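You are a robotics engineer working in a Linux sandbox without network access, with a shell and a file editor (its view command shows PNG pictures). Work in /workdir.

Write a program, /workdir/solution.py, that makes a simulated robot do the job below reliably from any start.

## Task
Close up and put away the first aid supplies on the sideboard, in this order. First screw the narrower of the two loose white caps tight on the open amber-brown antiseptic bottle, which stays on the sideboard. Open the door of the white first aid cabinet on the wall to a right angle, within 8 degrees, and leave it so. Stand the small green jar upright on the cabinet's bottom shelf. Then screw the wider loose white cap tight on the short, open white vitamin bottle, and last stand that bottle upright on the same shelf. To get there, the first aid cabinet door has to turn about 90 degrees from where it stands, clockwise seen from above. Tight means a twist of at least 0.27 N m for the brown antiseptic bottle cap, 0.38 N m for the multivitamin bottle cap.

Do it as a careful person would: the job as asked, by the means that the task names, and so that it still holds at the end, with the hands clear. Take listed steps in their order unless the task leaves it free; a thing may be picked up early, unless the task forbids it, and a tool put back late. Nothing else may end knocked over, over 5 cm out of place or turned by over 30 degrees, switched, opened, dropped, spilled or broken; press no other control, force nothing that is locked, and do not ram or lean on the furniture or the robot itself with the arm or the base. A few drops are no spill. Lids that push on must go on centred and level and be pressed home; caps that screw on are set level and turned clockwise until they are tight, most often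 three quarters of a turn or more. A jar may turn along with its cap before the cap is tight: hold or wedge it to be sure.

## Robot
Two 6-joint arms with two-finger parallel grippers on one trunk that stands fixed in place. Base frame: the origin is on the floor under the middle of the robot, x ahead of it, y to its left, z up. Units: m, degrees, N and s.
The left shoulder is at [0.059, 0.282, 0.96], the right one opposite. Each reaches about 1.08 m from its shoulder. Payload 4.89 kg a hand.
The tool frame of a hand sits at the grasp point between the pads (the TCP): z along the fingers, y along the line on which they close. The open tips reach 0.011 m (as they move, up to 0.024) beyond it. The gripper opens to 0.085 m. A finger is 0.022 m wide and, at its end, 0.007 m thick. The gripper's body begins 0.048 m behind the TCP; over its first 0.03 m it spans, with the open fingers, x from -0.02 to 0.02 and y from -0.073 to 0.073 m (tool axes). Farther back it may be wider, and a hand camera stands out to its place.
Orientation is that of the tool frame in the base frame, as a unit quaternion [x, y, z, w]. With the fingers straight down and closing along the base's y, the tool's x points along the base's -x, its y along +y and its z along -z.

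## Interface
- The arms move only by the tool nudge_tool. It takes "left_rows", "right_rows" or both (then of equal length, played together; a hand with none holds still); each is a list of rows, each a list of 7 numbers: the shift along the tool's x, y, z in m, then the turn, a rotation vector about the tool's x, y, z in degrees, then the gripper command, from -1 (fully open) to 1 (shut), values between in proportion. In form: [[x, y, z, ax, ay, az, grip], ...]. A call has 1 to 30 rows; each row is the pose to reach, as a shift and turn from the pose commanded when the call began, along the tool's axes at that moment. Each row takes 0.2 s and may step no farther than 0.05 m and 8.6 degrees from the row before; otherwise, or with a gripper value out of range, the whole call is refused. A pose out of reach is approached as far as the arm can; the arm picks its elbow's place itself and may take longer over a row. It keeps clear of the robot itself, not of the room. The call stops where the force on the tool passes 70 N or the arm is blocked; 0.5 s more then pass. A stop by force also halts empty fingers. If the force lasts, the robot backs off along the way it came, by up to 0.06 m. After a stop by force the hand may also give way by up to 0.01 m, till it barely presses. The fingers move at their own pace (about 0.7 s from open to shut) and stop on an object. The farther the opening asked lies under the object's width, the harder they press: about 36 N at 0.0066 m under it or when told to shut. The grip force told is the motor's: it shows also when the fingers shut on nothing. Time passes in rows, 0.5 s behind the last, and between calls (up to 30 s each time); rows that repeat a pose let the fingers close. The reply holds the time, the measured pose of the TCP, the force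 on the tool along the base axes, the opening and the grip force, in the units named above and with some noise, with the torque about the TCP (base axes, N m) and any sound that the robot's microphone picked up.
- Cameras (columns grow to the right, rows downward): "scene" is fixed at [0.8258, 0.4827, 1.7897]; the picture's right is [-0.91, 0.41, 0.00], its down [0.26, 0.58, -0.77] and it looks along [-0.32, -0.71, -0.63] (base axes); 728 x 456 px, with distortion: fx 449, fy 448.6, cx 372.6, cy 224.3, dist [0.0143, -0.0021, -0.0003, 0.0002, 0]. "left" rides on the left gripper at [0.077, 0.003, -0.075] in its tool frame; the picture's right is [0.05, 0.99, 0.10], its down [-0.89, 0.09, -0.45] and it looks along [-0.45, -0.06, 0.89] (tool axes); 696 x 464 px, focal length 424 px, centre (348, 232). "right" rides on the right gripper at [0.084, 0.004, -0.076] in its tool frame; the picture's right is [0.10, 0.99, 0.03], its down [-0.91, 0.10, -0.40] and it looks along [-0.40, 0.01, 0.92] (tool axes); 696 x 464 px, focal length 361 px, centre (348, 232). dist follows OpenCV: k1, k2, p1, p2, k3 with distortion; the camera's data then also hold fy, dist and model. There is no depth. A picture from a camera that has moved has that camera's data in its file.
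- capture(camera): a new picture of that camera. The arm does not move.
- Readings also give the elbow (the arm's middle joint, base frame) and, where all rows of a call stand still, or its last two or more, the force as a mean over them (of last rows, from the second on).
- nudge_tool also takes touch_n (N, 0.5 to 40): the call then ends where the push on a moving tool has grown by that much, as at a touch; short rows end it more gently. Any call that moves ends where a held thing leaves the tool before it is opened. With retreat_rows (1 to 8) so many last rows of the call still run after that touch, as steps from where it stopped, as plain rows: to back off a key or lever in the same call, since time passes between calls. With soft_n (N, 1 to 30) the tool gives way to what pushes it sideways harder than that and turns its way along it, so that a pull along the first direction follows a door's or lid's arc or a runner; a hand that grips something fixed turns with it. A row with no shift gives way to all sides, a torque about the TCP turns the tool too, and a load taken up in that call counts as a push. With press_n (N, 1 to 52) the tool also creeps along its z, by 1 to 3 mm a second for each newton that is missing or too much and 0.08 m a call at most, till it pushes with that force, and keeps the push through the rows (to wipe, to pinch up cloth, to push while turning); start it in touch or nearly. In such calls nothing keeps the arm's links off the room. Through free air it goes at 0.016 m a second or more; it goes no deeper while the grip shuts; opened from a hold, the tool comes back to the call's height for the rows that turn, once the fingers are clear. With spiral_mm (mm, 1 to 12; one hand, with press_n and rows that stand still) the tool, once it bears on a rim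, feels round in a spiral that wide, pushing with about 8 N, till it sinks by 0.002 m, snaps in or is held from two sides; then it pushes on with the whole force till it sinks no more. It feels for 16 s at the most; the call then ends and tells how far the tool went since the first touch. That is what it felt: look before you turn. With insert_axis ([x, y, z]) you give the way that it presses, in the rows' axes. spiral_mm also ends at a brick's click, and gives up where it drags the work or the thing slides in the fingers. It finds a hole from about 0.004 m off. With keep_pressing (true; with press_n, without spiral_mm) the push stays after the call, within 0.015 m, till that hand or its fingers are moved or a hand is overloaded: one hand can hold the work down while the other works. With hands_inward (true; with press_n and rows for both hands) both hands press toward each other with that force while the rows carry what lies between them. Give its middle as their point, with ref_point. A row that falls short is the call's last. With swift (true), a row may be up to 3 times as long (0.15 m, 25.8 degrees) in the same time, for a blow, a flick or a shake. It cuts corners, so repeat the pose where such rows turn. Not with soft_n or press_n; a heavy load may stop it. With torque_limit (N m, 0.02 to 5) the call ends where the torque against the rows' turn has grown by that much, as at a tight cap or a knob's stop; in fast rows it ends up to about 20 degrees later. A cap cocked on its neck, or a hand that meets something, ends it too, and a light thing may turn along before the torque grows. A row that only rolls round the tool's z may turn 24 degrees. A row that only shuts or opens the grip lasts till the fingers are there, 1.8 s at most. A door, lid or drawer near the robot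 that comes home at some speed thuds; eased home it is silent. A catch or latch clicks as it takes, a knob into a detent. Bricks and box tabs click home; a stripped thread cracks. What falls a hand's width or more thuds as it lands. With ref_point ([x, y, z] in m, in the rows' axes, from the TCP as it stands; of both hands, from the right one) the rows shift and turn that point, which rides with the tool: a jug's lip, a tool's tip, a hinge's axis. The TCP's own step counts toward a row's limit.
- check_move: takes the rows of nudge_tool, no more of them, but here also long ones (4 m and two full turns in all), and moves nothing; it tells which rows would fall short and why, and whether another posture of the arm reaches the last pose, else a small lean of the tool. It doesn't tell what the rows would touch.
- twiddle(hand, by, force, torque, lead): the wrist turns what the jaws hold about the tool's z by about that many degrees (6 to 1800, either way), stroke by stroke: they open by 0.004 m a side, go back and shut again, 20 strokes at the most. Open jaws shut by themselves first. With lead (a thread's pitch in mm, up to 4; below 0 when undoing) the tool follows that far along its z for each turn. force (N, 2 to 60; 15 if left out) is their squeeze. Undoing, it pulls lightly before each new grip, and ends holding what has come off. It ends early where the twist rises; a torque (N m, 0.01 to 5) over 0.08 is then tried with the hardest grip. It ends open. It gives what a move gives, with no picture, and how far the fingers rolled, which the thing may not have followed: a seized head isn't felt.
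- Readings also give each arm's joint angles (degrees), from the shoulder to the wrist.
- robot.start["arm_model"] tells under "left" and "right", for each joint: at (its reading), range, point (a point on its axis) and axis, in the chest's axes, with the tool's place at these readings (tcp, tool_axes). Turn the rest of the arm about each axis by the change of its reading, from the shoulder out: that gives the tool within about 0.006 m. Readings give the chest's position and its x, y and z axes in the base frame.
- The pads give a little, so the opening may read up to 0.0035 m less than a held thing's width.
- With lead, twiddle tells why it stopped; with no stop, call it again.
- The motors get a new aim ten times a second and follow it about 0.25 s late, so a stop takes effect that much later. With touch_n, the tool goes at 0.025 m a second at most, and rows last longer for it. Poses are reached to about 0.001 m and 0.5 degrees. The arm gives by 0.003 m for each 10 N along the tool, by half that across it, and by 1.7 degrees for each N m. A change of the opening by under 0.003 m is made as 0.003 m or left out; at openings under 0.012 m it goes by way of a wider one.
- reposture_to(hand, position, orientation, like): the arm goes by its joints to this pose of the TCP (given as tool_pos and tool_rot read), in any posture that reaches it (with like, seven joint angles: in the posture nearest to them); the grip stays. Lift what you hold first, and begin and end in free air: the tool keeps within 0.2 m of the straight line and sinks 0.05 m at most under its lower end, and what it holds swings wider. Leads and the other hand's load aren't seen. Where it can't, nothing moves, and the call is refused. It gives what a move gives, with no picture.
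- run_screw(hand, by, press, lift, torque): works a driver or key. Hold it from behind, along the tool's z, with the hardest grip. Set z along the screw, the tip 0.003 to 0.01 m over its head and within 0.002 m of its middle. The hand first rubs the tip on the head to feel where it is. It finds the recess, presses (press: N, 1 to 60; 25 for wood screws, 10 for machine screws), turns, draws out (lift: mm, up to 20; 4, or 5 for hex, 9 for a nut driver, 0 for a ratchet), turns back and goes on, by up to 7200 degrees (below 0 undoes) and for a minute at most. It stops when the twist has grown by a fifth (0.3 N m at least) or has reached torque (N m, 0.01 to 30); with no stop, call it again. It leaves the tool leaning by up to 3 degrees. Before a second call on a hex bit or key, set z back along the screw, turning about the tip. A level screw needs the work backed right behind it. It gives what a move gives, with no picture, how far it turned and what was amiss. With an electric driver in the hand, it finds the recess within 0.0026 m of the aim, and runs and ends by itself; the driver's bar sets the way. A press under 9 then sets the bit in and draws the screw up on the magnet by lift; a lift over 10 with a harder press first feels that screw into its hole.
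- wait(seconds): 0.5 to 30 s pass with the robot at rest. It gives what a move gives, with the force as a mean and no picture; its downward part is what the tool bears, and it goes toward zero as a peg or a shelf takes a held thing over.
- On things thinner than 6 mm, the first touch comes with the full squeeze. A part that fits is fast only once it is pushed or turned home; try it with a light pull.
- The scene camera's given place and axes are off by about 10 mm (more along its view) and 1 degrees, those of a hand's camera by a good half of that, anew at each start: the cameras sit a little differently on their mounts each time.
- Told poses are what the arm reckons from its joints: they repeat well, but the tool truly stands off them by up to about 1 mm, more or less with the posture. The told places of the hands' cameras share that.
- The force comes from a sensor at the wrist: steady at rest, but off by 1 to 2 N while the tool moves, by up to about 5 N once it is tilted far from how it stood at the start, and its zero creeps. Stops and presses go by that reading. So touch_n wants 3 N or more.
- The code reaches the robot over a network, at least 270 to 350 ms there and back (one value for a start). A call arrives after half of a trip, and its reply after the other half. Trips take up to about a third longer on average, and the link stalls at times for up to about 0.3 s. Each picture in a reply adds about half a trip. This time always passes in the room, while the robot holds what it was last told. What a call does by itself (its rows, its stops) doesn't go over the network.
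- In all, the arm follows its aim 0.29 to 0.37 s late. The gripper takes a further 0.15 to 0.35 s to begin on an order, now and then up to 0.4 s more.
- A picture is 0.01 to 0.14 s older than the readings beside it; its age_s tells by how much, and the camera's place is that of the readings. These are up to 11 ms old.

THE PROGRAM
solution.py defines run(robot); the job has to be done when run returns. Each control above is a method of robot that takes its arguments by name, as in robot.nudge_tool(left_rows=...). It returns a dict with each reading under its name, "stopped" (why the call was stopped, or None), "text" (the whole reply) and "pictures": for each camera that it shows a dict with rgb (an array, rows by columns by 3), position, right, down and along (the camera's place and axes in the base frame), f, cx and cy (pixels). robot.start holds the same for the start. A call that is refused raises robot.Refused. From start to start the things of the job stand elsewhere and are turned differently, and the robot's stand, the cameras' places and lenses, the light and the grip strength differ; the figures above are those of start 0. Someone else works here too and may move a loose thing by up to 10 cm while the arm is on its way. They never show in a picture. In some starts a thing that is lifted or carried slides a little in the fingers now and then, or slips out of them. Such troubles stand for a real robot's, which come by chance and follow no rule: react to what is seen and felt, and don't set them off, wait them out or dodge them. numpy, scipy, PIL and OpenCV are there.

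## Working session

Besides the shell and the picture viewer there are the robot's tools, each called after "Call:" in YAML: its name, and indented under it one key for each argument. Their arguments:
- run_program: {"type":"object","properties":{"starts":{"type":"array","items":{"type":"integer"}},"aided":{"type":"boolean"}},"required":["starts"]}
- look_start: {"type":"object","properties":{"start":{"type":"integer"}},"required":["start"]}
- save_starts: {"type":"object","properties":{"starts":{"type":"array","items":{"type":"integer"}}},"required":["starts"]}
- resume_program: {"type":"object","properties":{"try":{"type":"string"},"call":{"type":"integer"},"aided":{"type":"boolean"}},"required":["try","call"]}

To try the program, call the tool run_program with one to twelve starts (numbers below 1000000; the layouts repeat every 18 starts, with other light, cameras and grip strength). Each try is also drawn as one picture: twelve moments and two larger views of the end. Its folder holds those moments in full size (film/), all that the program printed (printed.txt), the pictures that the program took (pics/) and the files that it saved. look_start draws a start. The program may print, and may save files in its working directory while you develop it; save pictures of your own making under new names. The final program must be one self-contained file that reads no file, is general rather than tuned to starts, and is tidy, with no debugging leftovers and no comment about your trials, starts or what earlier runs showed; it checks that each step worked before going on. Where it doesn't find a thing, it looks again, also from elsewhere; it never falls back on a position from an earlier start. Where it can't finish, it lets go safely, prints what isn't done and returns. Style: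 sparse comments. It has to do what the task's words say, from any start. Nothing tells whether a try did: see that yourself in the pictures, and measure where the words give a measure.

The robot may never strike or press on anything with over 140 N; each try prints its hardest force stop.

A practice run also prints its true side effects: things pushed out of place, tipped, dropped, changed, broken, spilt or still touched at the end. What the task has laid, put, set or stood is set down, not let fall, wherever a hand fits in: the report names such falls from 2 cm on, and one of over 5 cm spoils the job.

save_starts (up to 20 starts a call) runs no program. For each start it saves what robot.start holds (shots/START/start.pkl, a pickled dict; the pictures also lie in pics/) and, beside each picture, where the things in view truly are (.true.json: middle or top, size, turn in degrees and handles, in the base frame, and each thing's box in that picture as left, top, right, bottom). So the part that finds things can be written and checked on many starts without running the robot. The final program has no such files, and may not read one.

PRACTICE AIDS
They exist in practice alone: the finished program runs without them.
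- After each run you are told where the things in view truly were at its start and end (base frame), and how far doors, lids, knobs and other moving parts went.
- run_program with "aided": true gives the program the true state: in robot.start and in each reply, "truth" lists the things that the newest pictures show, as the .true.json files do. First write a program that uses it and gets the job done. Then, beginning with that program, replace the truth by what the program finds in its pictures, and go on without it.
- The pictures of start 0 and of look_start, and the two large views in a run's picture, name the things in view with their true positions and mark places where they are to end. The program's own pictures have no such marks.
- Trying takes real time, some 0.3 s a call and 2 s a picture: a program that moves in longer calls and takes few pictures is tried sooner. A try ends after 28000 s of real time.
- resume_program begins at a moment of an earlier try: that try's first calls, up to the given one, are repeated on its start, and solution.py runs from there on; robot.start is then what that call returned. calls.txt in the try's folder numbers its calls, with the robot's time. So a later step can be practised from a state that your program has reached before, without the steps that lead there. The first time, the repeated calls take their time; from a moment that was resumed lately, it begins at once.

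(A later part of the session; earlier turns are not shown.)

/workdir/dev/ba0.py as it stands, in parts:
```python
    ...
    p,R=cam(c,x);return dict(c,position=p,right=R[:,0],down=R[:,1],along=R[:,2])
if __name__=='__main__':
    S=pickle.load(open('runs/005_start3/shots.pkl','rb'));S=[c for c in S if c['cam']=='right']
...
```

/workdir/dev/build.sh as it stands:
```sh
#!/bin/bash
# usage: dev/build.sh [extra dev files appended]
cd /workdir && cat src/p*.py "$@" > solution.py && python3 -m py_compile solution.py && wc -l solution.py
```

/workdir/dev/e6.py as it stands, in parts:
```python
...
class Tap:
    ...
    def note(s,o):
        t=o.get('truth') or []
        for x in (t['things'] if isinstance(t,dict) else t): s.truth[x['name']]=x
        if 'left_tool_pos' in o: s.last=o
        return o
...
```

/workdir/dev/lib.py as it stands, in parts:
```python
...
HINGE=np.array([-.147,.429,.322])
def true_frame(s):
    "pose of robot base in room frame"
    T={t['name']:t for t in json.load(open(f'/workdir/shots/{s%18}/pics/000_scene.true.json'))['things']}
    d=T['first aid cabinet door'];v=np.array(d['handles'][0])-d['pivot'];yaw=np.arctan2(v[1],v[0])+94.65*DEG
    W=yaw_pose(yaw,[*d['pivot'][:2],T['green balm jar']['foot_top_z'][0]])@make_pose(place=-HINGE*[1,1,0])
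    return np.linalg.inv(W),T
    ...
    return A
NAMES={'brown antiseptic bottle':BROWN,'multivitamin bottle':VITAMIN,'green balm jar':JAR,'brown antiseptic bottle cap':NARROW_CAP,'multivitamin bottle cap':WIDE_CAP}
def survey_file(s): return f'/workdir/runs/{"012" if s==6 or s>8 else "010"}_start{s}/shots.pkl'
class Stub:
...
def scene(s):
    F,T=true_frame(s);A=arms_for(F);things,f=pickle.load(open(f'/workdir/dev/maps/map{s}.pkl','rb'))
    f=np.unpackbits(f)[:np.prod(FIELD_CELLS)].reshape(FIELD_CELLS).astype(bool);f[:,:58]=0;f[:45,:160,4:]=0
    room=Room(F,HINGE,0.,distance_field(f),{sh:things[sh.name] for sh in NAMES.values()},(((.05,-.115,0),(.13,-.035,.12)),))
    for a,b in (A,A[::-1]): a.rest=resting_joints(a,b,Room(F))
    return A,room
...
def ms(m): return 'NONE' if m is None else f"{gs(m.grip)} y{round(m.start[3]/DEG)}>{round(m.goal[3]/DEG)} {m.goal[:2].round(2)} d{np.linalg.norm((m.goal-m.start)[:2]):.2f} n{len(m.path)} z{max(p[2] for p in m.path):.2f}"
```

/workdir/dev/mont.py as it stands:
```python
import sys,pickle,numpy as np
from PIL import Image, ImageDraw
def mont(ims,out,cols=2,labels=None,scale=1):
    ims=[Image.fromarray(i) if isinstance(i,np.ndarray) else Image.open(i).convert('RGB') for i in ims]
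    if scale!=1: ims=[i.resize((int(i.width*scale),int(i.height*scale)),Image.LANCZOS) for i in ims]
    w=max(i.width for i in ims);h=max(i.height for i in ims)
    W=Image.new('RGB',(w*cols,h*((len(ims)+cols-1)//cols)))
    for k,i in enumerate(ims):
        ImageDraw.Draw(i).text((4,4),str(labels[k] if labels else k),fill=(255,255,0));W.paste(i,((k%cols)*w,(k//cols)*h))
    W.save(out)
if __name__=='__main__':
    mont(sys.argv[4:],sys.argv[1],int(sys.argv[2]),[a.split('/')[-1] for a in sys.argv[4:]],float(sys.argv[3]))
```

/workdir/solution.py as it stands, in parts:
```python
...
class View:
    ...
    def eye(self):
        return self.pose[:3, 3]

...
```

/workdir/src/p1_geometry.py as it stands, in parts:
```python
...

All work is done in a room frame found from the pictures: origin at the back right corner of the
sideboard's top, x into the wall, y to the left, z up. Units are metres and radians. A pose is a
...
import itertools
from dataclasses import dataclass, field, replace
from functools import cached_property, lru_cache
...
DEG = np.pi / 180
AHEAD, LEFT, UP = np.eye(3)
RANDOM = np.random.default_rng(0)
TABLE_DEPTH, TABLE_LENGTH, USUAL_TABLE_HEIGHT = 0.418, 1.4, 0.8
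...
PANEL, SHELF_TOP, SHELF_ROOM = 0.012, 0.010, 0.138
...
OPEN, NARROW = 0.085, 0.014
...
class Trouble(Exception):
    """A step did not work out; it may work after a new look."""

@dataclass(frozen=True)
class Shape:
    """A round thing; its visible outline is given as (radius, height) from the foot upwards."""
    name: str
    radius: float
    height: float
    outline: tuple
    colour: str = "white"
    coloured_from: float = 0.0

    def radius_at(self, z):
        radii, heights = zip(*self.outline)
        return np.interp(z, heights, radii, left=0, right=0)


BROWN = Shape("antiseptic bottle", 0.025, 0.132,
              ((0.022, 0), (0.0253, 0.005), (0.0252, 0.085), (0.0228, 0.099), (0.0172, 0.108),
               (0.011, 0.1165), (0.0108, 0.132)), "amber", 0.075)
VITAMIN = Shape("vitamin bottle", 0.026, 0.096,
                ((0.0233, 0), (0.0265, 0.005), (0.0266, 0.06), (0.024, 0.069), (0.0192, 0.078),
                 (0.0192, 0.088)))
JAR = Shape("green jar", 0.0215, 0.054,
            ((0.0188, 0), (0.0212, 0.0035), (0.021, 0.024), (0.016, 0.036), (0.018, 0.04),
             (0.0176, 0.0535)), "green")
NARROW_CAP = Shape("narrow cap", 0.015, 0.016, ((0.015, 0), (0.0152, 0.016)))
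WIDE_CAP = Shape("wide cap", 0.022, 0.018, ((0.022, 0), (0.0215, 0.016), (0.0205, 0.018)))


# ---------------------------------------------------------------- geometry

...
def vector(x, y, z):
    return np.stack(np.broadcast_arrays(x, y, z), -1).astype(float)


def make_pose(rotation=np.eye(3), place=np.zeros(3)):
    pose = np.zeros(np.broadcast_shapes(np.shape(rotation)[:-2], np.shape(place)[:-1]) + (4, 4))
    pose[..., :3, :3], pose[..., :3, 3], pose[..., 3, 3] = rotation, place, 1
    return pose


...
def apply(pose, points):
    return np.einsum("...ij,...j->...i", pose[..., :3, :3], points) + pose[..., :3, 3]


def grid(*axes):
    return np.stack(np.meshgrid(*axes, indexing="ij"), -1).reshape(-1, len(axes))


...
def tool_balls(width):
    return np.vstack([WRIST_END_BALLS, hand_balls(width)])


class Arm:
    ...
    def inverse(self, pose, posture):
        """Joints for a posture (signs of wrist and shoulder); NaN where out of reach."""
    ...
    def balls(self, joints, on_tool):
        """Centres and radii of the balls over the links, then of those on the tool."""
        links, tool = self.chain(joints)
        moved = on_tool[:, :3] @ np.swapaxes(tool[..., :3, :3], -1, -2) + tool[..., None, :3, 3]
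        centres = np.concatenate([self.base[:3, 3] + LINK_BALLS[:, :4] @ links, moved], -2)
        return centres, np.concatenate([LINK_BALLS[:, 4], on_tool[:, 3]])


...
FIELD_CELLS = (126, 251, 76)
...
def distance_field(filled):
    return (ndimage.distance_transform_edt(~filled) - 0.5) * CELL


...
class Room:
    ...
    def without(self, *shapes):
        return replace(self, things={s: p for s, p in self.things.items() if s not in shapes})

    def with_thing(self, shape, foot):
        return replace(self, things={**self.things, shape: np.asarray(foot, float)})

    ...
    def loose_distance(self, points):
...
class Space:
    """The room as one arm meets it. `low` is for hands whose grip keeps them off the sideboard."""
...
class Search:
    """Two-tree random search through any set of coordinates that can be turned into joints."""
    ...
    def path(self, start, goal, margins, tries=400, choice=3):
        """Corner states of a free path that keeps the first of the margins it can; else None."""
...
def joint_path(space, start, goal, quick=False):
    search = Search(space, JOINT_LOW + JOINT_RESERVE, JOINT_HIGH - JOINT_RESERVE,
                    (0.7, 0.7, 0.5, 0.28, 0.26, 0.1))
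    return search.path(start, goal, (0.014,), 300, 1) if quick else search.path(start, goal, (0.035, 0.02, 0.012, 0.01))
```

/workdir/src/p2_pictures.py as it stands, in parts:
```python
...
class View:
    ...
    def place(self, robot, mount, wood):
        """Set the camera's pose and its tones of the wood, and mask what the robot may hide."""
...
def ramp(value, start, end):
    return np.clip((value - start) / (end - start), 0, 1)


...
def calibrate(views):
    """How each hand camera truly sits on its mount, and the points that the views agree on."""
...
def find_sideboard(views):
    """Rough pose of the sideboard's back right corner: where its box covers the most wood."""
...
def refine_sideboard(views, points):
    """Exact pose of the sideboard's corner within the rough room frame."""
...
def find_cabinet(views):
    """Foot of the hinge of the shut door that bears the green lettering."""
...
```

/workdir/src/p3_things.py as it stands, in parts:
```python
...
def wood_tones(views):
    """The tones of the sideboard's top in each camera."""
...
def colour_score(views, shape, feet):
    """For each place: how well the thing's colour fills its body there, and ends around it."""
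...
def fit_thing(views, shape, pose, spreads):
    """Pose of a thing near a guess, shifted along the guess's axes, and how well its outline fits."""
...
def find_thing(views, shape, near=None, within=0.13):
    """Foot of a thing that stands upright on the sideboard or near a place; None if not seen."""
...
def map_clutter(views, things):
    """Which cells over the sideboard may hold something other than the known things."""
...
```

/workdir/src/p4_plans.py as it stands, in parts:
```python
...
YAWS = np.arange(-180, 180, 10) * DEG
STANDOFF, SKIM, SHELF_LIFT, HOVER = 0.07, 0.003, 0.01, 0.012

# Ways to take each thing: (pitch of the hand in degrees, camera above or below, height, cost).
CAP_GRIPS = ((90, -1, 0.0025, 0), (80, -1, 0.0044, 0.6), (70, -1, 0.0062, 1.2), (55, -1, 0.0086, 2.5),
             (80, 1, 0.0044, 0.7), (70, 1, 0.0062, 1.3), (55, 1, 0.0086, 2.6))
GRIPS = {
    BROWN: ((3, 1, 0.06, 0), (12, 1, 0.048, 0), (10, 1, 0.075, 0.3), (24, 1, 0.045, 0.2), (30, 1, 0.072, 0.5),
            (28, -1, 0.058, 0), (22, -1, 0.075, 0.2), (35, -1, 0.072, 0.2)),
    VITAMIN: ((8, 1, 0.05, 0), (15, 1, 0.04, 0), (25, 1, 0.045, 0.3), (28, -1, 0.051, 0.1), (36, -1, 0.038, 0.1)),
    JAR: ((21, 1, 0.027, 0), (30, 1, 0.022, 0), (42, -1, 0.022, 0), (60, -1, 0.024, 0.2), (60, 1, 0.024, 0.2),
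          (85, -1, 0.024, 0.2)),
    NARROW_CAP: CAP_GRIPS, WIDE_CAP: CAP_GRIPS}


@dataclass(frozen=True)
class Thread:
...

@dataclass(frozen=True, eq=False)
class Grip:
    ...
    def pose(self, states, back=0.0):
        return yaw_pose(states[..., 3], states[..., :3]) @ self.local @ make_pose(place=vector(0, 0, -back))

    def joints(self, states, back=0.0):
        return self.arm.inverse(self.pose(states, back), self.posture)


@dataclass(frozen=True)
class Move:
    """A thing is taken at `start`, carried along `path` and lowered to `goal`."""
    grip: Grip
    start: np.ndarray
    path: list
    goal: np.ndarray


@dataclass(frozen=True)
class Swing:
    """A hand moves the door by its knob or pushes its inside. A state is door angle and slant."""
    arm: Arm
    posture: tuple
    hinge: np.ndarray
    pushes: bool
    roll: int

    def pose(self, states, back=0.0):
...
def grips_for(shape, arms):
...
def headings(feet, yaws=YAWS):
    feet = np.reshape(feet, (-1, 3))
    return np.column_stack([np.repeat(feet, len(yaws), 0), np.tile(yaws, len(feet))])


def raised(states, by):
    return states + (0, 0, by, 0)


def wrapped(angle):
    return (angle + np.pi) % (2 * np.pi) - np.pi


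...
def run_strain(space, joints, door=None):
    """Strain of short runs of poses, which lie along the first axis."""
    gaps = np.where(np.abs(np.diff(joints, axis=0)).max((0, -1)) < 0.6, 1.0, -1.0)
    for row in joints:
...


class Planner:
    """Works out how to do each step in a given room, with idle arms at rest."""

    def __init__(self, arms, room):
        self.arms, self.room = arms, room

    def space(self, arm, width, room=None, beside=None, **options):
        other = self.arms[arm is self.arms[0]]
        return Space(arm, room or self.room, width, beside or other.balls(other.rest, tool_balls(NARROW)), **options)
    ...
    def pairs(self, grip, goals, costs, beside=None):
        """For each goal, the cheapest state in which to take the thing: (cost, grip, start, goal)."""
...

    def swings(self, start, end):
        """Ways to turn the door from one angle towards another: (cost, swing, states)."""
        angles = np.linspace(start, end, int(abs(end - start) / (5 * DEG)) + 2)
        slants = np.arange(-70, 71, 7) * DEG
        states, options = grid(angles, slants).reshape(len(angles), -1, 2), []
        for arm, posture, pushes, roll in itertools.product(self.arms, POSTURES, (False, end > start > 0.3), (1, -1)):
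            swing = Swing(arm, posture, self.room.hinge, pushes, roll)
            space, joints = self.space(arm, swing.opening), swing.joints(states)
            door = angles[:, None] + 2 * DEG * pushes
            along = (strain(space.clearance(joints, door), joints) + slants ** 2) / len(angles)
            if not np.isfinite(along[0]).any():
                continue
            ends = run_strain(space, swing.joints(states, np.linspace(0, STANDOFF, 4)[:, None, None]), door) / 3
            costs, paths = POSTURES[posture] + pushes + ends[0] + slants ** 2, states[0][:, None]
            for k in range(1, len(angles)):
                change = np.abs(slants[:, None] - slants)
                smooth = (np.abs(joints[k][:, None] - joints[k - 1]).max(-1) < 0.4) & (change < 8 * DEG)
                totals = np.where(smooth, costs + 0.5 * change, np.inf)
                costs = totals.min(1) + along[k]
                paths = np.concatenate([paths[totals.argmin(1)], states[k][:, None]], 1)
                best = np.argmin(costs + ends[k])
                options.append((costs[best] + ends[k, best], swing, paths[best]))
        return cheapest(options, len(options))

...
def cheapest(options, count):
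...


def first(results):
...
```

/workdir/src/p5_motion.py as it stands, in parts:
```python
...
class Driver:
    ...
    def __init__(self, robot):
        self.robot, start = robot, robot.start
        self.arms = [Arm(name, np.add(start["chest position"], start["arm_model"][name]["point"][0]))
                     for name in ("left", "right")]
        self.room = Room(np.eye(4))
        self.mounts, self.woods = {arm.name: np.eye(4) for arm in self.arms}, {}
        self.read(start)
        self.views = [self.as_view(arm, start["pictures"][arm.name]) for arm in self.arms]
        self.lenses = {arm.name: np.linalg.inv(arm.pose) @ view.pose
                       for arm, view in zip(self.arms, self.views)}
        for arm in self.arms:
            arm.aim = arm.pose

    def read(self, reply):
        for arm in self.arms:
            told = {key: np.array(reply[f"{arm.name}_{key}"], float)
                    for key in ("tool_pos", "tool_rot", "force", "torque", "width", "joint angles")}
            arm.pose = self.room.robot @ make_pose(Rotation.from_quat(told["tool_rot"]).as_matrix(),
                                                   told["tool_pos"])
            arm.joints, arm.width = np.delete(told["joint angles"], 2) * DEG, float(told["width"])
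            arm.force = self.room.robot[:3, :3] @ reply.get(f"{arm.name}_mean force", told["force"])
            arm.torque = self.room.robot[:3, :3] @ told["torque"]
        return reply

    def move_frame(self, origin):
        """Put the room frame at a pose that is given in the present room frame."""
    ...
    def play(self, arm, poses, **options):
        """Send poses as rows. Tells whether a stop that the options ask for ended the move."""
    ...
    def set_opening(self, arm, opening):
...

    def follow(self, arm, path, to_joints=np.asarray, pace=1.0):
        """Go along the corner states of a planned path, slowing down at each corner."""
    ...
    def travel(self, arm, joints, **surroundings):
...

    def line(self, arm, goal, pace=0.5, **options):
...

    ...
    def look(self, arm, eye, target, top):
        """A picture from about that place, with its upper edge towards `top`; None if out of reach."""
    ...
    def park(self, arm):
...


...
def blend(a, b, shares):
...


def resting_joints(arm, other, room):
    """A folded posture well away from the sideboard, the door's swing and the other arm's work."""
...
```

```bash
cd /workdir && python3 - <<'E'
import re
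s=open('src/p4_plans.py').read()
s=s.replace('STANDOFF, SKIM, SHELF_LIFT, HOVER = 0.07, 0.003, 0.01, 0.012','STANDOFF, LIFT, EXTRA_MOVE = 0.07, 0.01, 2.5')
a=s.index('# Ways to take each thing');b=s.index('@dataclass(frozen=True, eq=False)')
s=s[:a]+'''# Ways to take each thing: (pitch of the hand in degrees, camera above or below, height, cost).
CAP_GRIPS = ((90, -1, 0.0025, 0), (80, -1, 0.0044, 0.4), (70, -1, 0.0062, 0.9), (55, -1, 0.0086, 2.0),
             (80, 1, 0.0044, 0.5), (70, 1, 0.0062, 1.0), (55, 1, 0.0086, 2.1))
BROWN_GRIPS = ((3, 1, 0.06, 0), (12, 1, 0.048, 0), (10, 1, 0.075, 0.3), (24, 1, 0.045, 0.2), (30, 1, 0.072, 0.5),
               (28, -1, 0.058, 0), (22, -1, 0.075, 0.2), (35, -1, 0.072, 0.2))
VITAMIN_GRIPS = ((8, 1, 0.05, 0), (15, 1, 0.04, 0), (25, 1, 0.045, 0.3), (28, -1, 0.051, 0.1), (36, -1, 0.038, 0.1))
JAR_GRIPS = ((21, 1, 0.027, 0), (30, 1, 0.022, 0), (42, -1, 0.022, 0), (60, -1, 0.024, 0.2), (60, 1, 0.024, 0.2),
             (85, -1, 0.024, 0.2))
GRIPS = {BROWN: BROWN_GRIPS, BROWN_THREAD.closed: BROWN_GRIPS, NARROW_CAP: CAP_GRIPS, JAR: JAR_GRIPS,
         VITAMIN: VITAMIN_GRIPS, VITAMIN_THREAD.closed: VITAMIN_GRIPS, WIDE_CAP: CAP_GRIPS}


'''+s[b:]
s=s.replace('''    def joints(self, states, back=0.0):
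        return self.arm.inverse(self.pose(states, back), self.posture)


@dataclass(frozen=True)
class Move:''','''    def joints(self, states, back=0.0):
        return self.arm.inverse(self.pose(states, back), self.posture)

    def state(self, pose, near):
        held = pose @ np.linalg.inv(self.local)
        return np.append(held[:3, 3], near[3] + wrapped(np.arctan2(held[1, 0], held[0, 0]) - near[3]))


@dataclass(frozen=True)
class Move:''')
s=s.replace('''    path: list
    goal: np.ndarray
''','''    path: list
    goal: np.ndarray

    def undone(self, shape):
        return Move(replace(self.grip, shape=shape), self.goal, self.path[::-1], self.start)

    def swept(self):
        """Centres and radii of balls that cover all the room that the move needs."""
        grip, states = self.grip, [self.start, *self.path, self.goal]
        joints = [grip.joints(np.linspace(a, b, 12)) for a, b in zip(states, states[1:])]
        joints += [grip.joints(end, np.linspace(0, 2 * STANDOFF, 6)) for end in (self.start, self.goal)]
        return grip.arm.balls(np.vstack(joints), np.vstack([tool_balls(grip.opening), grip.load]))
''')
a=s.index('class Planner:');b=s.index('    def swings(self')
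s=s[:a]+'''def pairs(grip, starts, taking, goals, leaving):
    """For each goal, the cheapest start: (cost, grip, start, goal)."""
    best, usable = np.argsort(taking)[:min(np.isfinite(taking).sum(), 300)], np.isfinite(leaving)
    if not len(best):
        return []
    starts, goals = starts[best], goals[usable]
    sweep = cdist(grip.joints(goals), grip.joints(starts), "chebyshev")
    total = (grip.cost + leaving[usable, None] + taking[best] + np.where(sweep < 2.4, 0.4 * sweep, np.inf)
             + 2 * cdist(goals[:, :3], starts[:, :3]))
    starts = starts[total.argmin(1)]
    goals = np.column_stack([goals[:, :3], starts[:, 3] + wrapped(goals[:, 3] - starts[:, 3])])
    return [(cost, grip, start, goal) for cost, start, goal in zip(total.min(1), starts, goals) if cost < np.inf]


class Planner:
    """Works out how to do each step in a given room, with idle arms at rest.

    A plan is a list of shifts on the sideboard that prepare the step, and a list of the step's own moves.
    The shifts are planned for the door's `present` angle, if that is another.
    """

    def __init__(self, arms, room, present=None):
        self.arms, self.room, self.present = arms, room, present
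        self.mover = self if present is None else Planner(arms, replace(room, door=present))
        self.ease, self.shifts = lru_cache(self.ease), lru_cache(self.shifts)

    def within(self, room):
        return Planner(self.arms, room, self.present)

    def after(self, *moves):
        things = {**self.room.things, **{move.grip.shape: move.goal[:3] for move in moves}}
        return self.within(replace(self.room, things=things))

    def space(self, arm, width, room=None, beside=None, **options):
        other = self.arms[arm is self.arms[0]]
        return Space(arm, room or self.room, width, beside or other.balls(other.rest, tool_balls(NARROW)), **options)

    def access(self, grip, states, beside=None):
        """Strain of bringing the open hand round a thing, or of drawing it back."""
        space = self.space(grip.arm, grip.opening, self.room.without(grip.shape), beside, low=True)
        return run_strain(space, grip.joints(states, np.linspace(0, STANDOFF, 4)[:, None]))

    def carrying(self, grip, beside=None):
        return self.space(grip.arm, 2 * grip.shape.radius, self.room.without(grip.shape), beside,
                          load=grip.load, low=True)

    def reachable(self, hand, state, room=None, beside=None):
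        space = self.space(hand.arm, hand.opening, room, beside)
        return joint_path(space, hand.arm.rest, hand.joints(state, STANDOFF), quick=True) is not None

    def route(self, grip, start, goal, ending=None, beside=None):
        """A move that lifts the thing no higher than it must; else None."""
        ending = ending or [raised(goal, LIFT)]
        lifted, last = raised(start, LIFT), ending[0]
        for extra in (0, 0.04, 0.16):
            low = np.minimum.reduce([lifted, last, (0.04 - TABLE_DEPTH, 0.04, 1, 9)]) - (0, 0, 0, 0.9)
            high = np.maximum.reduce([lifted, last, (-0.1, 0.5, 0, -9)]) + (0, 0, extra, 0.9)
            search = Search(self.carrying(grip, beside), low, high, (1, 1, 1, 0.3), grip.joints)
            if path := search.path(lifted, last, (0.016, 0.007), 120):
                free = all(self.reachable(grip, end, self.room.with_thing(grip.shape, end[:3]), beside)
                           for end in (start, goal))
                return Move(grip, start, path + ending[1:], goal) if free else None
        return None

    def ease(self, shape):
        """States of a thing where it stands and at all free spots, and their strain for each grip."""
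        feet = grid(np.arange(0.012 + shape.radius - TABLE_DEPTH, -0.15, 0.025), np.arange(0.04, 0.58, 0.03), [0])
        gaps = self.room.without(shape).loose_distance(feet[:, None] + vector(0, 0, [0.005, 0.05, 0.1]))
        states = headings(np.vstack([self.room.things[shape], feet[gaps.min(1) > shape.radius + 0.015]]))
        brink = 1.2 * ramp(np.minimum(states[:, 0] + TABLE_DEPTH, states[:, 1]) - shape.radius, 0.06, 0.01)
        return states, {grip: self.access(grip, states) + brink for grip in grips_for(shape, self.arms)}

    def shifts(self, shape):
        """For each free spot, the ways to bring a thing there."""
        (states, ease), ways = self.ease(shape), {}
        for grip, costs in ease.items():
            for option in pairs(grip, states[:len(YAWS)], costs[:len(YAWS)], states, costs):
                ways.setdefault(tuple(option[3][:3]), []).append(option)
        return ways

    def takings(self, shape):
        """As `ease`, but with the cost of first shifting the thing to each spot."""
        states, ease = self.ease(shape)
        extra = [min((option[0] for option in self.mover.shifts(shape).get(tuple(foot), [])), default=np.inf)
                 for foot in states[len(YAWS)::len(YAWS), :3]]
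        extra = np.repeat(np.append(0, np.add(extra, EXTRA_MOVE)), len(YAWS))
        return states, {grip: costs + extra for grip, costs in ease.items()}

    def shift(self, shape, foot):
        """A list of the move, if one is needed, that brings a thing to a place; None if none can."""
        if np.array_equal(foot, self.room.things[shape]):
            return []
        mover, starts, goals, options = self.mover, headings(self.room.things[shape]), headings(foot), []
        for grip in grips_for(shape, self.arms):
            options += cheapest(pairs(grip, starts, mover.access(grip, starts), goals, mover.access(grip, goals)), 1)
        move = first(mover.route(*option[1:]) for option in cheapest(options, 4))
        return move and [move]

    def shelving(self, shape):
        """The plan to stand a thing on the bottom shelf."""
        places = grid(shape.radius + np.array([0.033, 0.042]), np.arange(-0.32, -0.05, 0.01), [SHELF_TOP])
        goals = headings(self.room.hinge + places, np.arange(-60, 61, 7.5) * DEG)
        inward = vector(np.cos(goals[:, 3]), np.sin(goals[:, 3]), 0) @ np.eye(3, 4)
        ways = raised(goals, LIFT) - np.linspace(0, 0.09, 5)[:, None, None] * inward
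        (starts, takings), options = self.takings(shape), []
        for grip, taking in takings.items():
            release = self.access(grip, raised(goals, 0.002))
            joints = np.where(np.isfinite(release)[:, None], grip.joints(ways), np.nan)
            # Filling the shelf from the hinge side leaves the easier places to what comes later.
            leaving = (release + run_strain(self.carrying(grip), joints)) / 2 - 6 * goals[:, 1] * (shape is JAR)
            options += cheapest(pairs(grip, starts, taking, goals, leaving), 1)
            options += cheapest(pairs(grip, starts, taking + 1 + 3 * RANDOM.random(len(starts)), goals, leaving), 1)
        for _, grip, start, goal in cheapest(options, 8):
            over = raised(goal, LIFT)
            outside = over - 0.09 * np.array([np.cos(goal[3]), np.sin(goal[3]), 0, 0])
            if ((move := self.route(grip, start, goal, [outside, over]))
                    and (shifts := self.shift(shape, start[:3])) is not None):
                return shifts, [move]
        return None

    def turning(self, thread, grip, foot, beside):
        """The best clockwise stroke round a bottle's axis: (cost, grip, start, end)."""
        states = headings(foot + thread.seat * UP)
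        joints = grip.joints(states + np.outer([-0.003, 0, 0], np.eye(4)[2])[:, None], [[0], [0.03], [STANDOFF]])
        room = self.room.without(thread.cap, thread.bottle)
        costs = run_strain(self.space(grip.arm, grip.opening, room, beside), joints)
        steady = np.abs(joints[0] - np.roll(joints[0], -1, 0)).max(-1) < 0.6
        ahead = np.maximum.accumulate([np.roll(np.where(steady, costs, np.inf), k) for k in range(14)])
        totals = (ahead + 18 / np.arange(0.01, 14)[:, None])[3:]
        steps, best = np.unravel_index(totals.argmin(), totals.shape)
        end = states[best] - (0, 0, 0, (steps + 3) * (YAWS[1] - YAWS[0]))
        return totals.min() + 2 * grip.cost, grip, states[best], end

    def capping(self, thread):
        """The plan to bring a bottle where both hands have room, to fetch its cap and to turn that."""
        states, takings = self.takings(thread.bottle)
        holds = [option for options in self.shifts(thread.bottle).values() for option in options]
        for grip, costs in takings.items():
            holds += [(cost + grip.cost, grip, state, state) for cost, state in zip(costs, states) if cost < np.inf]
        bare, feet = self.within(self.room.without(thread.bottle)), states[::len(YAWS), :3]
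        lying, over = headings(self.room.things[thread.cap]), headings(feet + thread.seat * UP, YAWS[::4])
        fetchers, screwers, headroom = {}, {}, {}
        for holder, screwer in (self.arms, self.arms[::-1]):
            grips = list(grips_for(thread.cap, [screwer]))
            fetchers[holder] = [grip for grip in grips if np.isfinite(bare.access(grip, lying)).any()]
            costs = np.array([3 * grip.cost + bare.access(grip, over).reshape(len(feet), -1).min(1) for grip in grips])
            for foot, cost in zip(feet, costs.T):
                screwers[holder, *foot] = [grips[k] for k in np.argsort(cost)[:8] if cost[k] < np.inf]
                headroom[holder, *foot] = cost.min() if fetchers[holder] else np.inf
        holds = [(cost + headroom[grip.arm, *goal[:3]] - 0.4 * RANDOM.gumbel(), cost, grip, start, goal)
                 for cost, grip, start, goal in holds]
        found = []
        for _, cost, hold, start, goal in cheapest(holds, 400):
            beside = hold.arm.balls(hold.joints(goal), tool_balls(2 * thread.bottle.radius))
            turns = cheapest([self.turning(thread, grip, goal[:3], beside) for grip in screwers[hold.arm, *goal[:3]]], 1)
            held, seats = self.within(self.room.with_thing(thread.bottle, goal[:3])), headings(goal[:3] + thread.seat * UP)
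            fetches = []
            for grip in fetchers[hold.arm] if turns else []:
                if np.isfinite(taking := held.access(grip, lying, beside)).any():
                    fetches += pairs(grip, lying, taking, seats, bare.access(grip, seats, beside))
            for fetch in cheapest(fetches, 1):
                found.append((cost + fetch[0] + turns[0][0], (hold, start, goal), fetch[1:], turns[0][1:], beside))
            if len(found) > 40:
                break
        for _, hold, (grip, take, seat), (screw, begin, end), beside in cheapest(found, 12):
            hover = raised(seat, thread.bottle.height - thread.seat + LIFT)
            if ((bring := self.route(*hold)) and (fetch := self.after(bring).route(grip, take, seat, [hover], beside))
                    and (shifts := self.shift(thread.bottle, bring.start[:3])) is not None
                    and self.after(bring, fetch).reachable(screw, begin, None, beside)):
                return shifts, [bring, fetch, Move(screw, begin, [], end)]
        return None

'''+s[b:]
s=s.replace("make_pose(place=vector(0, 0, -back))","make_pose(place=-vector(0, 0, back))")
open('src/p4_plans.py','w').write(s)
g=open('src/p1_geometry.py').read()
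g=g.replace('''

BROWN = Shape(''','''

@dataclass(frozen=True)
class Thread:
    """A cap for a bottle: the height at which it starts to bite and the twist that it needs."""
    cap: Shape
    bottle: Shape
    seat: float
    twist: float

    @cached_property
    def closed(self):
        home = self.seat - 0.85 * PITCH
        outline = [ring for ring in self.bottle.outline if ring[1] < home] + [(self.bottle.radius_at(home), home - 0.0002)]
        outline += [(radius, home + z) for radius, z in self.cap.outline]
        return replace(self.bottle, height=home + self.cap.height, outline=tuple(outline))


BROWN = Shape(''')
g=g.replace('''(0.0205, 0.018)))
''','''(0.0205, 0.018)))
BROWN_THREAD, VITAMIN_THREAD = Thread(NARROW_CAP, BROWN, 0.122, 0.27), Thread(WIDE_CAP, VITAMIN, 0.0845, 0.38)
PITCH = 0.003
''')
open('src/p1_geometry.py','w').write(g)
E
cat > dev/t15.py <<'E'
from lib import *
def ps(p): return 'NONE' if p is None else ' | '.join(['S:'+ms(m) for m in p[0]]+[ms(m) for m in p[1]])
def whole(A,room,target=90*DEG):
    def do(name,step,room):
        t=time.time();p=step(Planner(A,room));print(' ',name,ps(p),round(time.time()-t),flush=True);return p
    do('capB',lambda P:P.capping(BROWN_THREAD),room);room=room.without(NARROW_CAP)
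    room=replace(room,door=target)
    p=do('jar ',lambda P:P.shelving(JAR),room);room=room.with_thing(JAR,p[1][0].goal[:3] if p else HINGE+(.06,-.17,.01))
    p=do('capV',lambda P:P.capping(VITAMIN_THREAD),room);V=VITAMIN_THREAD.closed
    room=room.with_thing(V,p[1][0].goal[:3] if p else room.things[VITAMIN]).without(VITAMIN,WIDE_CAP)
    do('vit ',lambda P:P.shelving(V),room)
if __name__=='__main__':
  for s in map(int,sys.argv[1:]):
    A,room=scene(s);print('==',s);whole(A,room,(94 if s in(6,10) else 90)*DEG)
E
cd dev; (OMP_NUM_THREADS=1 timeout 560 python3 t15.py 3 0 7 > /tmp/a.txt 2>&1 &  OMP_NUM_THREADS=1 timeout 560 python3 t15.py 6 10 1 > /tmp/b.txt 2>&1; wait); cat /tmp/a.txt /tmp/b.txt
```

```text
== 3
Traceback (most recent call last):
  File "/workdir/dev/t15.py", line 14, in <module>
    A,room=scene(s);print('==',s);whole(A,room,(94 if s in(6,10) else 90)*DEG)
                                  ~~~~~^^^^^^^^^^^^^^^^^^^^^^^^^^^^^^^^^^^^^^^
  File "/workdir/dev/t15.py", line 6, in whole
    do('capB',lambda P:P.capping(BROWN_THREAD),room);room=room.without(NARROW_CAP)
    ~~^^^^^^^^^^^^^^^^^^^^^^^^^^^^^^^^^^^^^^^^^^^^^^
  File "/workdir/dev/t15.py", line 5, in do
    t=time.time();p=step(Planner(A,room));print(' ',name,ps(p),round(time.time()-t),flush=True);return p
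                                                         ~~^^^
  File "/workdir/dev/t15.py", line 2, in ps
    def ps(p): return 'NONE' if p is None else ' | '.join(['S:'+ms(m) for m in p[0]]+[ms(m) for m in p[1]])
                                                                                      ~~^^^
  File "/workdir/dev/lib.py", line 51, in ms
    def ms(m): return 'NONE' if m is None else f"{gs(m.grip)} y{round(m.start[3]/DEG)}>{round(m.goal[3]/DEG)} {m.goal[:2].round(2)} d{np.linalg.norm((m.goal-m.start)[:2]):.2f} n{len(m.path)} z{max(p[2] for p in m.path):.2f}"
                                                                                                                                                                                                 ~~~^^^^^^^^^^^^^^^^^^^^^^
ValueError: max() iterable argument is empty
== 6
Traceback (most recent call last):
  File "/workdir/dev/t15.py", line 14, in <module>
    A,room=scene(s);print('==',s);whole(A,room,(94 if s in(6,10) else 90)*DEG)
                                  ~~~~~^^^^^^^^^^^^^^^^^^^^^^^^^^^^^^^^^^^^^^^
  File "/workdir/dev/t15.py", line 6, in whole
    do('capB',lambda P:P.capping(BROWN_THREAD),room);room=room.without(NARROW_CAP)
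    ~~^^^^^^^^^^^^^^^^^^^^^^^^^^^^^^^^^^^^^^^^^^^^^^
  File "/workdir/dev/t15.py", line 5, in do
    t=time.time();p=step(Planner(A,room));print(' ',name,ps(p),round(time.time()-t),flush=True);return p
                                                         ~~^^^
  File "/workdir/dev/t15.py", line 2, in ps
    def ps(p): return 'NONE' if p is None else ' | '.join(['S:'+ms(m) for m in p[0]]+[ms(m) for m in p[1]])
                                                                                      ~~^^^
  File "/workdir/dev/lib.py", line 51, in ms
    def ms(m): return 'NONE' if m is None else f"{gs(m.grip)} y{round(m.start[3]/DEG)}>{round(m.goal[3]/DEG)} {m.goal[:2].round(2)} d{np.linalg.norm((m.goal-m.start)[:2]):.2f} n{len(m.path)} z{max(p[2] for p in m.path):.2f}"
                                                                                                                                                                                                 ~~~^^^^^^^^^^^^^^^^^^^^^^
ValueError: max() iterable argument is empty
```

```bash
cd /workdir/dev && sed -i 's/z{max(p\[2\] for p in m.path):.2f}/z{max([p[2] for p in m.path]+[0]):.2f}/' lib.py; (OMP_NUM_THREADS=1 timeout 560 python3 t15.py 3 0 7 > /tmp/a.txt 2>&1 &  OMP_NUM_THREADS=1 timeout 560 python3 t15.py 6 10 1 > /tmp/b.txt 2>&1; wait); cat /tmp/a.txt /tmp/b.txt
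```

```text
== 3
  capB r(1, 1) p28- y40>40 [-0.31  0.1 ] d0.22 n6 z0.01 | l(1, 1) p80- y70>60 [-0.31  0.1 ] d0.14 n4 z0.14 | l(1, 1) p90- y100>-20 [-0.31  0.1 ] d0.00 n0 z0.00 12
  jar  r(1, 1) p21+ y0>-15 [-0.09  0.24] d0.27 n4 z0.34 5
  capV l(-1, 1) p8+ y-50>-40 [-0.28  0.25] d0.09 n2 z0.01 | r(1, 1) p90- y90>100 [-0.28  0.25] d0.09 n5 z0.11 | r(1, 1) p90- y20>-100 [-0.28  0.25] d0.00 n0 z0.00 13
  vit  r(1, 1) p28- y-20>0 [-0.09  0.16] d0.21 n3 z0.34 5
== 0
  capB S:r(-1, 1) p12+ y30>10 [-0.26  0.28] d0.11 n2 z0.01 | l(1, 1) p28- y-30>-30 [-0.26  0.28] d0.00 n2 z0.01 | r(1, 1) p90- y-100>-80 [-0.26  0.28] d0.10 n4 z0.14 | r(1, 1) p90- y30>-90 [-0.26  0.28] d0.00 n0 z0.00 20
  jar  r(-1, 1) p21+ y10>0 [-0.09  0.26] d0.25 n4 z0.34 7
  capV l(-1, 1) p8+ y-30>-40 [-0.33  0.28] d0.17 n4 z0.04 | r(1, 1) p90- y-40>-40 [-0.33  0.28] d0.09 n4 z0.11 | r(1, 1) p90- y20>-100 [-0.33  0.28] d0.00 n0 z0.00 22
  vit  r(-1, 1) p8+ y0>0 [-0.09  0.17] d0.27 n3 z0.34 6
== 7
  capB S:r(-1, 1) p24+ y10>0 [-0.31  0.28] d0.18 n3 z0.01 | l(1, 1) p28- y-20>-20 [-0.31  0.28] d0.00 n2 z0.01 | r(1, 1) p80- y-50>-40 [-0.31  0.28] d0.18 n5 z0.14 | r(1, 1) p90- y40>-80 [-0.31  0.28] d0.00 n0 z0.00 17
  jar  r(-1, 1) p21+ y50>0 [-0.09  0.26] d0.22 n3 z0.34 6
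  capV S:r(1, 1) p15+ y140>140 [-0.33  0.25] d0.20 n5 z0.01 | l(-1, 1) p8+ y-30>-30 [-0.33  0.25] d0.00 n2 z0.01 | r(1, 1) p90- y-40>-40 [-0.33  0.25] d0.10 n3 z0.11 | r(1, 1) p90- y30>-90 [-0.33  0.25] d0.00 n0 z0.00 24
  vit  r(1, 1) p28- y90>8 [-0.09  0.17] d0.26 n3 z0.34 6
== 6
  capB S:l(1, 1) p35- y-30>-30 [-0.28  0.07] d0.21 n5 z0.01 | r(1, 1) p12+ y50>50 [-0.28  0.07] d0.00 n2 z0.01 | l(1, 1) p80- y10>-10 [-0.28  0.07] d0.14 n4 z0.14 | l(1, 1) p90- y-70>-200 [-0.28  0.07] d0.00 n0 z0.00 16
  jar  NONE 3
  capV r(-1, 1) p8+ y0>-10 [-0.38  0.04] d0.17 n2 z0.01 | l(-1, 1) p70+ y20>-40 [-0.38  0.04] d0.13 n3 z0.12 | l(1, 1) p90- y50>-70 [-0.38  0.04] d0.00 n0 z0.00 13
  vit  NONE 3
== 10
  capB S:l(1, 1) p28- y0>-20 [-0.31  0.1 ] d0.26 n6 z0.09 | r(-1, 1) p12+ y0>0 [-0.31  0.1 ] d0.00 n2 z0.01 | l(1, 1) p80- y60>40 [-0.31  0.1 ] d0.14 n6 z0.14 | l(1, 1) p90- y70>-60 [-0.31  0.1 ] d0.00 n0 z0.00 30
  jar  NONE 3
  capV r(-1, 1) p8+ y-10>0 [-0.36  0.07] d0.17 n5 z0.01 | l(1, 1) p70+ y40>30 [-0.36  0.07] d0.11 n4 z0.11 | l(1, 1) p90- y60>-60 [-0.36  0.07] d0.00 n0 z0.00 15
  vit  NONE 3
== 1
  capB r(1, 1) p28- y80>90 [-0.31  0.13] d0.17 n4 z0.01 | l(1, 1) p80- y-80>-90 [-0.31  0.13] d0.11 n4 z0.14 | l(1, 1) p90- y-30>-150 [-0.31  0.13] d0.00 n0 z0.00 16
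  jar  S:l(1, 1) p30+ y-70>-60 [-0.33  0.1 ] d0.30 n5 z0.10 | r(1, 1) p21+ y-10>-15 [-0.09  0.24] d0.28 n3 z0.34 9
  capV l(-1, 1) p15+ y-30>-30 [-0.37  0.33] d0.00 n2 z0.01 | r(1, 1) p90- y-90>-70 [-0.37  0.33] d0.14 n4 z0.11 | r(1, 1) p90- y20>-80 [-0.37  0.33] d0.00 n0 z0.00 14
  vit  r(1, 1) p28- y0>0 [-0.09  0.16] d0.33 n3 z0.34 5
```

```bash
cd /workdir && cat > src/p6_job.py <<'E'


# ---------------------------------------------------------------- the job

# Where each camera looks from, at what, and where the top of its picture points.
TABLE_LOOKS = {"left": (((-0.45, 0.75, 0.45), (-0.25, 0.65, 0), (-1, 0, 0)),
                        ((-0.36, 0.55, 0.42), (-0.2, 0.35, 0), (-0.5, 1, 0)),
                        ((-0.55, 0.35, 0.45), (-0.22, 0.33, 0), (-1, 0, 0)),
                        ((-0.38, 0.3, 0.42), (-0.12, 0.33, 0), (-1, -0.5, 0))),
               "right": (((-0.33, -0.1, 0.4), (-0.2, 0.15, 0), (-0.4, -1, 0)),
                         ((-0.38, 0.15, 0.45), (-0.26, 0.16, 0), (-1, 0, 0)),
                         ((-0.4, 0.45, 0.45), (-0.26, 0.48, 0), (-1, 0.5, 0)),
                         ((-0.6, 0.15, 0.38), (-0.2, 0.25, 0), (-1, 0, 0)))}
DOOR_LOOKS = {"left": ((-0.72, 0.45, 0.5), (-0.15, 0.2, 0.53), -LEFT),
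              "right": ((-0.72, 0.0, 0.5), (-0.15, 0.2, 0.53), -LEFT)}


class Job(Driver):
    def __init__(self, robot):
        super().__init__(robot)
        self.loose = [BROWN, NARROW_CAP, JAR, VITAMIN, WIDE_CAP]

    def tour(self, with_door=False):
        table, door = [], []
        for arm in self.arms:
            self.park(self.other(arm))
            table += [self.look(arm, *look) for look in TABLE_LOOKS[arm.name]]
            door += [self.look(arm, *DOOR_LOOKS[arm.name])] if with_door else []
        return list(filter(None, table)), list(filter(None, door))

    def survey(self):
        self.move_frame(find_sideboard(self.views))
        for arm in self.arms:
            arm.rest = resting_joints(arm, self.other(arm), self.room)
        table, door = self.tour(with_door=True)
        self.views = table + door
        self.mounts, points = calibrate(self.views)
        self.move_frame(np.eye(4))
        self.move_frame(refine_sideboard(self.views, points))
        self.woods = wood_tones(table)
        self.room = replace(self.room, hinge=find_cabinet(door))
        self.find_things([self.place(view) for view in table])

    def find_things(self, views):
        things = {shape: find_thing(views, shape) for shape in self.loose}
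        things = {shape: foot for shape, foot in things.items() if foot is not None}
        shelved = {shape: foot for shape, foot in self.room.things.items() if shape not in self.loose}
        self.room = replace(self.room, things=things | shelved, clutter=distance_field(map_clutter(views, things)))

    def sight(self, arm, shape, foot):
        """Where the hand sees a thing that ought to stand at this place."""
        view = self.capture(arm)
        pose, agreement = fit_thing([view], shape, make_pose(place=foot), (0.007, 0.007, 0))
        filled = colour_score([view], shape, pose[None, :3, 3])[0][0]
        NOTE("sight", self, shape, pose, agreement, filled, foot)
        if agreement < 0.3:
            raise Trouble(f"the {shape.name} is not where it should be")
        return pose[:3, 3]

    def creep(self, arm, goal, step, **options):
        count = int(np.linalg.norm(goal[:3, 3] - arm.aim[:3, 3]) / step) + 1
        return self.play(arm, blend(arm.aim, goal, np.linspace(0, 1, count + 1)[1:]), **options)

    def approach(self, hand, state):
        self.set_opening(hand.arm, hand.opening)
        self.travel(hand.arm, hand.joints(state, STANDOFF))

    def clasp(self, arm, width, name):
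        self.set_opening(arm, width - SQUEEZE)
        NOTE("clasp", arm.width, width)
        if abs(arm.width - width) > 0.005:
            raise Trouble(f"the {arm.name} hand has missed the {name}")

    def release(self, hand):
        self.set_opening(hand.arm, hand.opening)
        self.line(hand.arm, hand.arm.aim @ make_pose(place=-STANDOFF * UP))

    @contextmanager
    def holding(self, move):
        """Take a thing and give its state; let go and draw back afterwards, whatever happens."""
        grip, arm, shape = move.grip, move.grip.arm, move.grip.shape
        self.approach(grip, move.start)
        state = np.append(self.sight(arm, shape, self.room.things[shape]), move.start[3])
        self.line(arm, grip.pose(state, STANDOFF - 0.02))
        try:
            self.line(arm, grip.pose(state), pace=0.3)
            self.clasp(arm, 2 * shape.radius, shape.name)
            yield state
        finally:
            self.release(grip)

    def carry(self, move, state):
        self.follow(move.grip.arm, [state] + move.path, move.grip.joints, pace=0.5)

    def lower(self, grip, goal):
        touched = self.creep(grip.arm, grip.pose(raised(goal, -0.007)), 0.0015, touch_n=4)
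        NOTE("lower", touched, grip.state(grip.arm.pose, goal) - goal)
        self.room = self.room.with_thing(grip.shape, goal[:3])

    def transfer(self, move):
        self.park(self.other(move.grip.arm))
        with self.holding(move) as state:
            self.carry(move, state)
            self.lower(move.grip, move.goal)
        self.room = self.room.with_thing(move.grip.shape, self.sight(move.grip.arm, move.grip.shape, move.goal[:3]))


SQUEEZE = 0.009
E
sed -i 's/^from dataclasses/from contextlib import contextmanager\nfrom dataclasses/' src/p1_geometry.py
cat > dev/h.py <<'E'

import pickle,time,traceback,io,glob,os
np.set_printoptions(precision=4,suppress=True,linewidth=200)
TRUE={BROWN.name:'brown antiseptic bottle',VITAMIN.name:'multivitamin bottle',JAR.name:'green balm jar',NARROW_CAP.name:'brown antiseptic bottle cap',WIDE_CAP.name:'multivitamin bottle cap'}
STD=('tool_pos','tool_rot','_force','_torque','_width','joint angles','elbow','chest','pictures','text','truth','clock')
class Tap:
    def __init__(s,r): s.r=r;s.start=r.start;s.Refused=r.Refused;s.truth={};s.shots=[];s.last=r.start;s.note(r.start);s.n=0;s.loud=False
    def note(s,o):
        t=o.get('truth') or []
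        for x in (t['things'] if isinstance(t,dict) else t): s.truth[x['name']]=x
        if 'left_tool_pos' in o: s.last=o
        return o
    def __getattr__(s,k):
        f=getattr(s.r,k)
        def g(**a):
            s.n+=1;o=s.note(f(**a));x={k:v for k,v in o.items() if v is not None and not any(w in k for w in STD)}
            if x and (s.loud or o.get('stopped') and 'touch' not in str(o['stopped']) or set(x)-{'stopped','left_mean force','right_mean force'}): print('   #',s.n,k,x)
            return o
        return g
    def capture(s,camera):
        s.n+=1;o=s.note(s.r.capture(camera=camera));p=dict(o['pictures'][camera]);p.update(n=s.n,cam=camera,read={k:v for k,v in s.last.items() if k not in('pictures','text','truth','arm_model')},truth=dict(s.truth));s.shots.append(p);return o
    def save(s):
        pickle.dump((dict(s.start),s.shots),open('shots.pkl','wb'))
def true_foot(job,shape):
    t=job.robot.truth.get(TRUE[shape.name])
    if t: return apply(job.room.robot,np.array([*t['centre'][:2],t['foot_top_z'][0]])),t.get('tilt'),t.get('yaw')
    return np.full(3,np.nan),None,None
def NOTE(kind,*a):
    if kind=='sight':
        job,shape,pose,agr,filled,foot=a;tf,tilt,_=true_foot(job,shape);job.robot.shots[-1].update(shape=shape.name,foot=foot,closed=shape.height)
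        print(f'  sight #{job.robot.n} {shape.name} agr {agr:.2f} fill {filled:.2f} off',((pose[:3,3]-foot)*1e3).round(1),'err',((pose[:3,3]-tf)*1e3).round(1),tilt)
    else: print(' ',kind,*a)
def gs(g):
    z=g.local[:3,2];return f"{g.arm.name[0]}{tuple(g.posture)} p{round(np.arcsin(-z[2])/DEG)}{'+' if g.local[1,1]<0 else '-'}"
def ms(m): return f"{gs(m.grip)} y{round(m.start[3]/DEG)}>{round(m.goal[3]/DEG)} {m.goal[:2].round(2)} d{np.linalg.norm((m.goal-m.start)[:2]):.2f}"
def ps(p): return 'NONE' if p is None else ' | '.join(['S:'+ms(m) for m in p[0]]+[ms(m) for m in p[1]])
SHAPES={'B':BROWN,'V':VITAMIN,'J':JAR,'n':NARROW_CAP,'w':WIDE_CAP,'Bc':BROWN_THREAD.closed,'Vc':VITAMIN_THREAD.closed}
def keep(job,name,**more):
    class P(pickle.Pickler):
        def persistent_id(s,o):
            if isinstance(o,Shape): return 'S'+[k for k,v in SHAPES.items() if v==o][0]
            if isinstance(o,Arm): return 'A'+o.name
            if isinstance(o,type) and o in (Room,Grip,Move,Swing): return 'C'+o.__name__
    room=replace(job.room,clutter=None if job.room.clutter is None else np.packbits(job.room.clutter<0))
    with open(name+'.pkl','wb') as f: P(f).dump(dict(room=room,arms=[dict(a.__dict__) for a in job.arms],job={k:v for k,v in job.__dict__.items() if k not in('robot','arms','views','room')},more=more))
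    print('kept',name,'call',job.robot.n,'t',round(job.robot.last['clock']))
def restore(job,path):
    class U(pickle.Unpickler):
        def persistent_load(s,k): return SHAPES[k[1:]] if k[0]=='S' else job.arms[k=='Aright'] if k[0]=='A' else globals()[k[1:]]
    d=U(open(path,'rb')).load();r=d['room'];job.__dict__.update(d['job'])
    job.room=replace(r,clutter=None if r.clutter is None else distance_field(np.unpackbits(r.clutter)[:np.prod(FIELD_CELLS)].reshape(FIELD_CELLS).astype(bool)))
    for a,x in zip(job.arms,d['arms']): a.__dict__.update(x)
    return d['more']
E
cat > dev/e8.py <<'E'

def run(robot):
    robot=Tap(robot);j=Job(robot)
    try:
        j.survey()
        for sh,f in j.room.things.items(): print(sh.name,f,((f-true_foot(j,sh)[0])*1e3).round(1))
        keep(j,'k0');th=BROWN_THREAD
        plan=Planner(j.arms,j.room).capping(th);print(ps(plan))
        for m in plan[0]: j.transfer(m)
        bring,fetch,turn=plan[1]
        j.park(j.other(bring.grip.arm))
        h=j.holding(bring);st=h.__enter__();j.carry(bring,st);j.lower(bring.grip,bring.goal);j.sight(bring.grip.arm,th.bottle,bring.goal[:3])
        h2=j.holding(fetch);st=h2.__enter__();j.sight(fetch.grip.arm,th.cap,st[:3]);j.carry(fetch,st)
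        j.sight(fetch.grip.arm,th.cap,fetch.path[-1][:3]);j.sight(fetch.grip.arm,th.bottle,bring.goal[:3]);j.sight(bring.grip.arm,th.cap,fetch.path[-1][:3])
        keep(j,'k1',plan=plan);j.release=lambda *a:0
    except Exception: traceback.print_exc()
    finally: robot.save()
E
dev/build.sh dev/h.py dev/e8.py
```

```text
1602 solution.py
```

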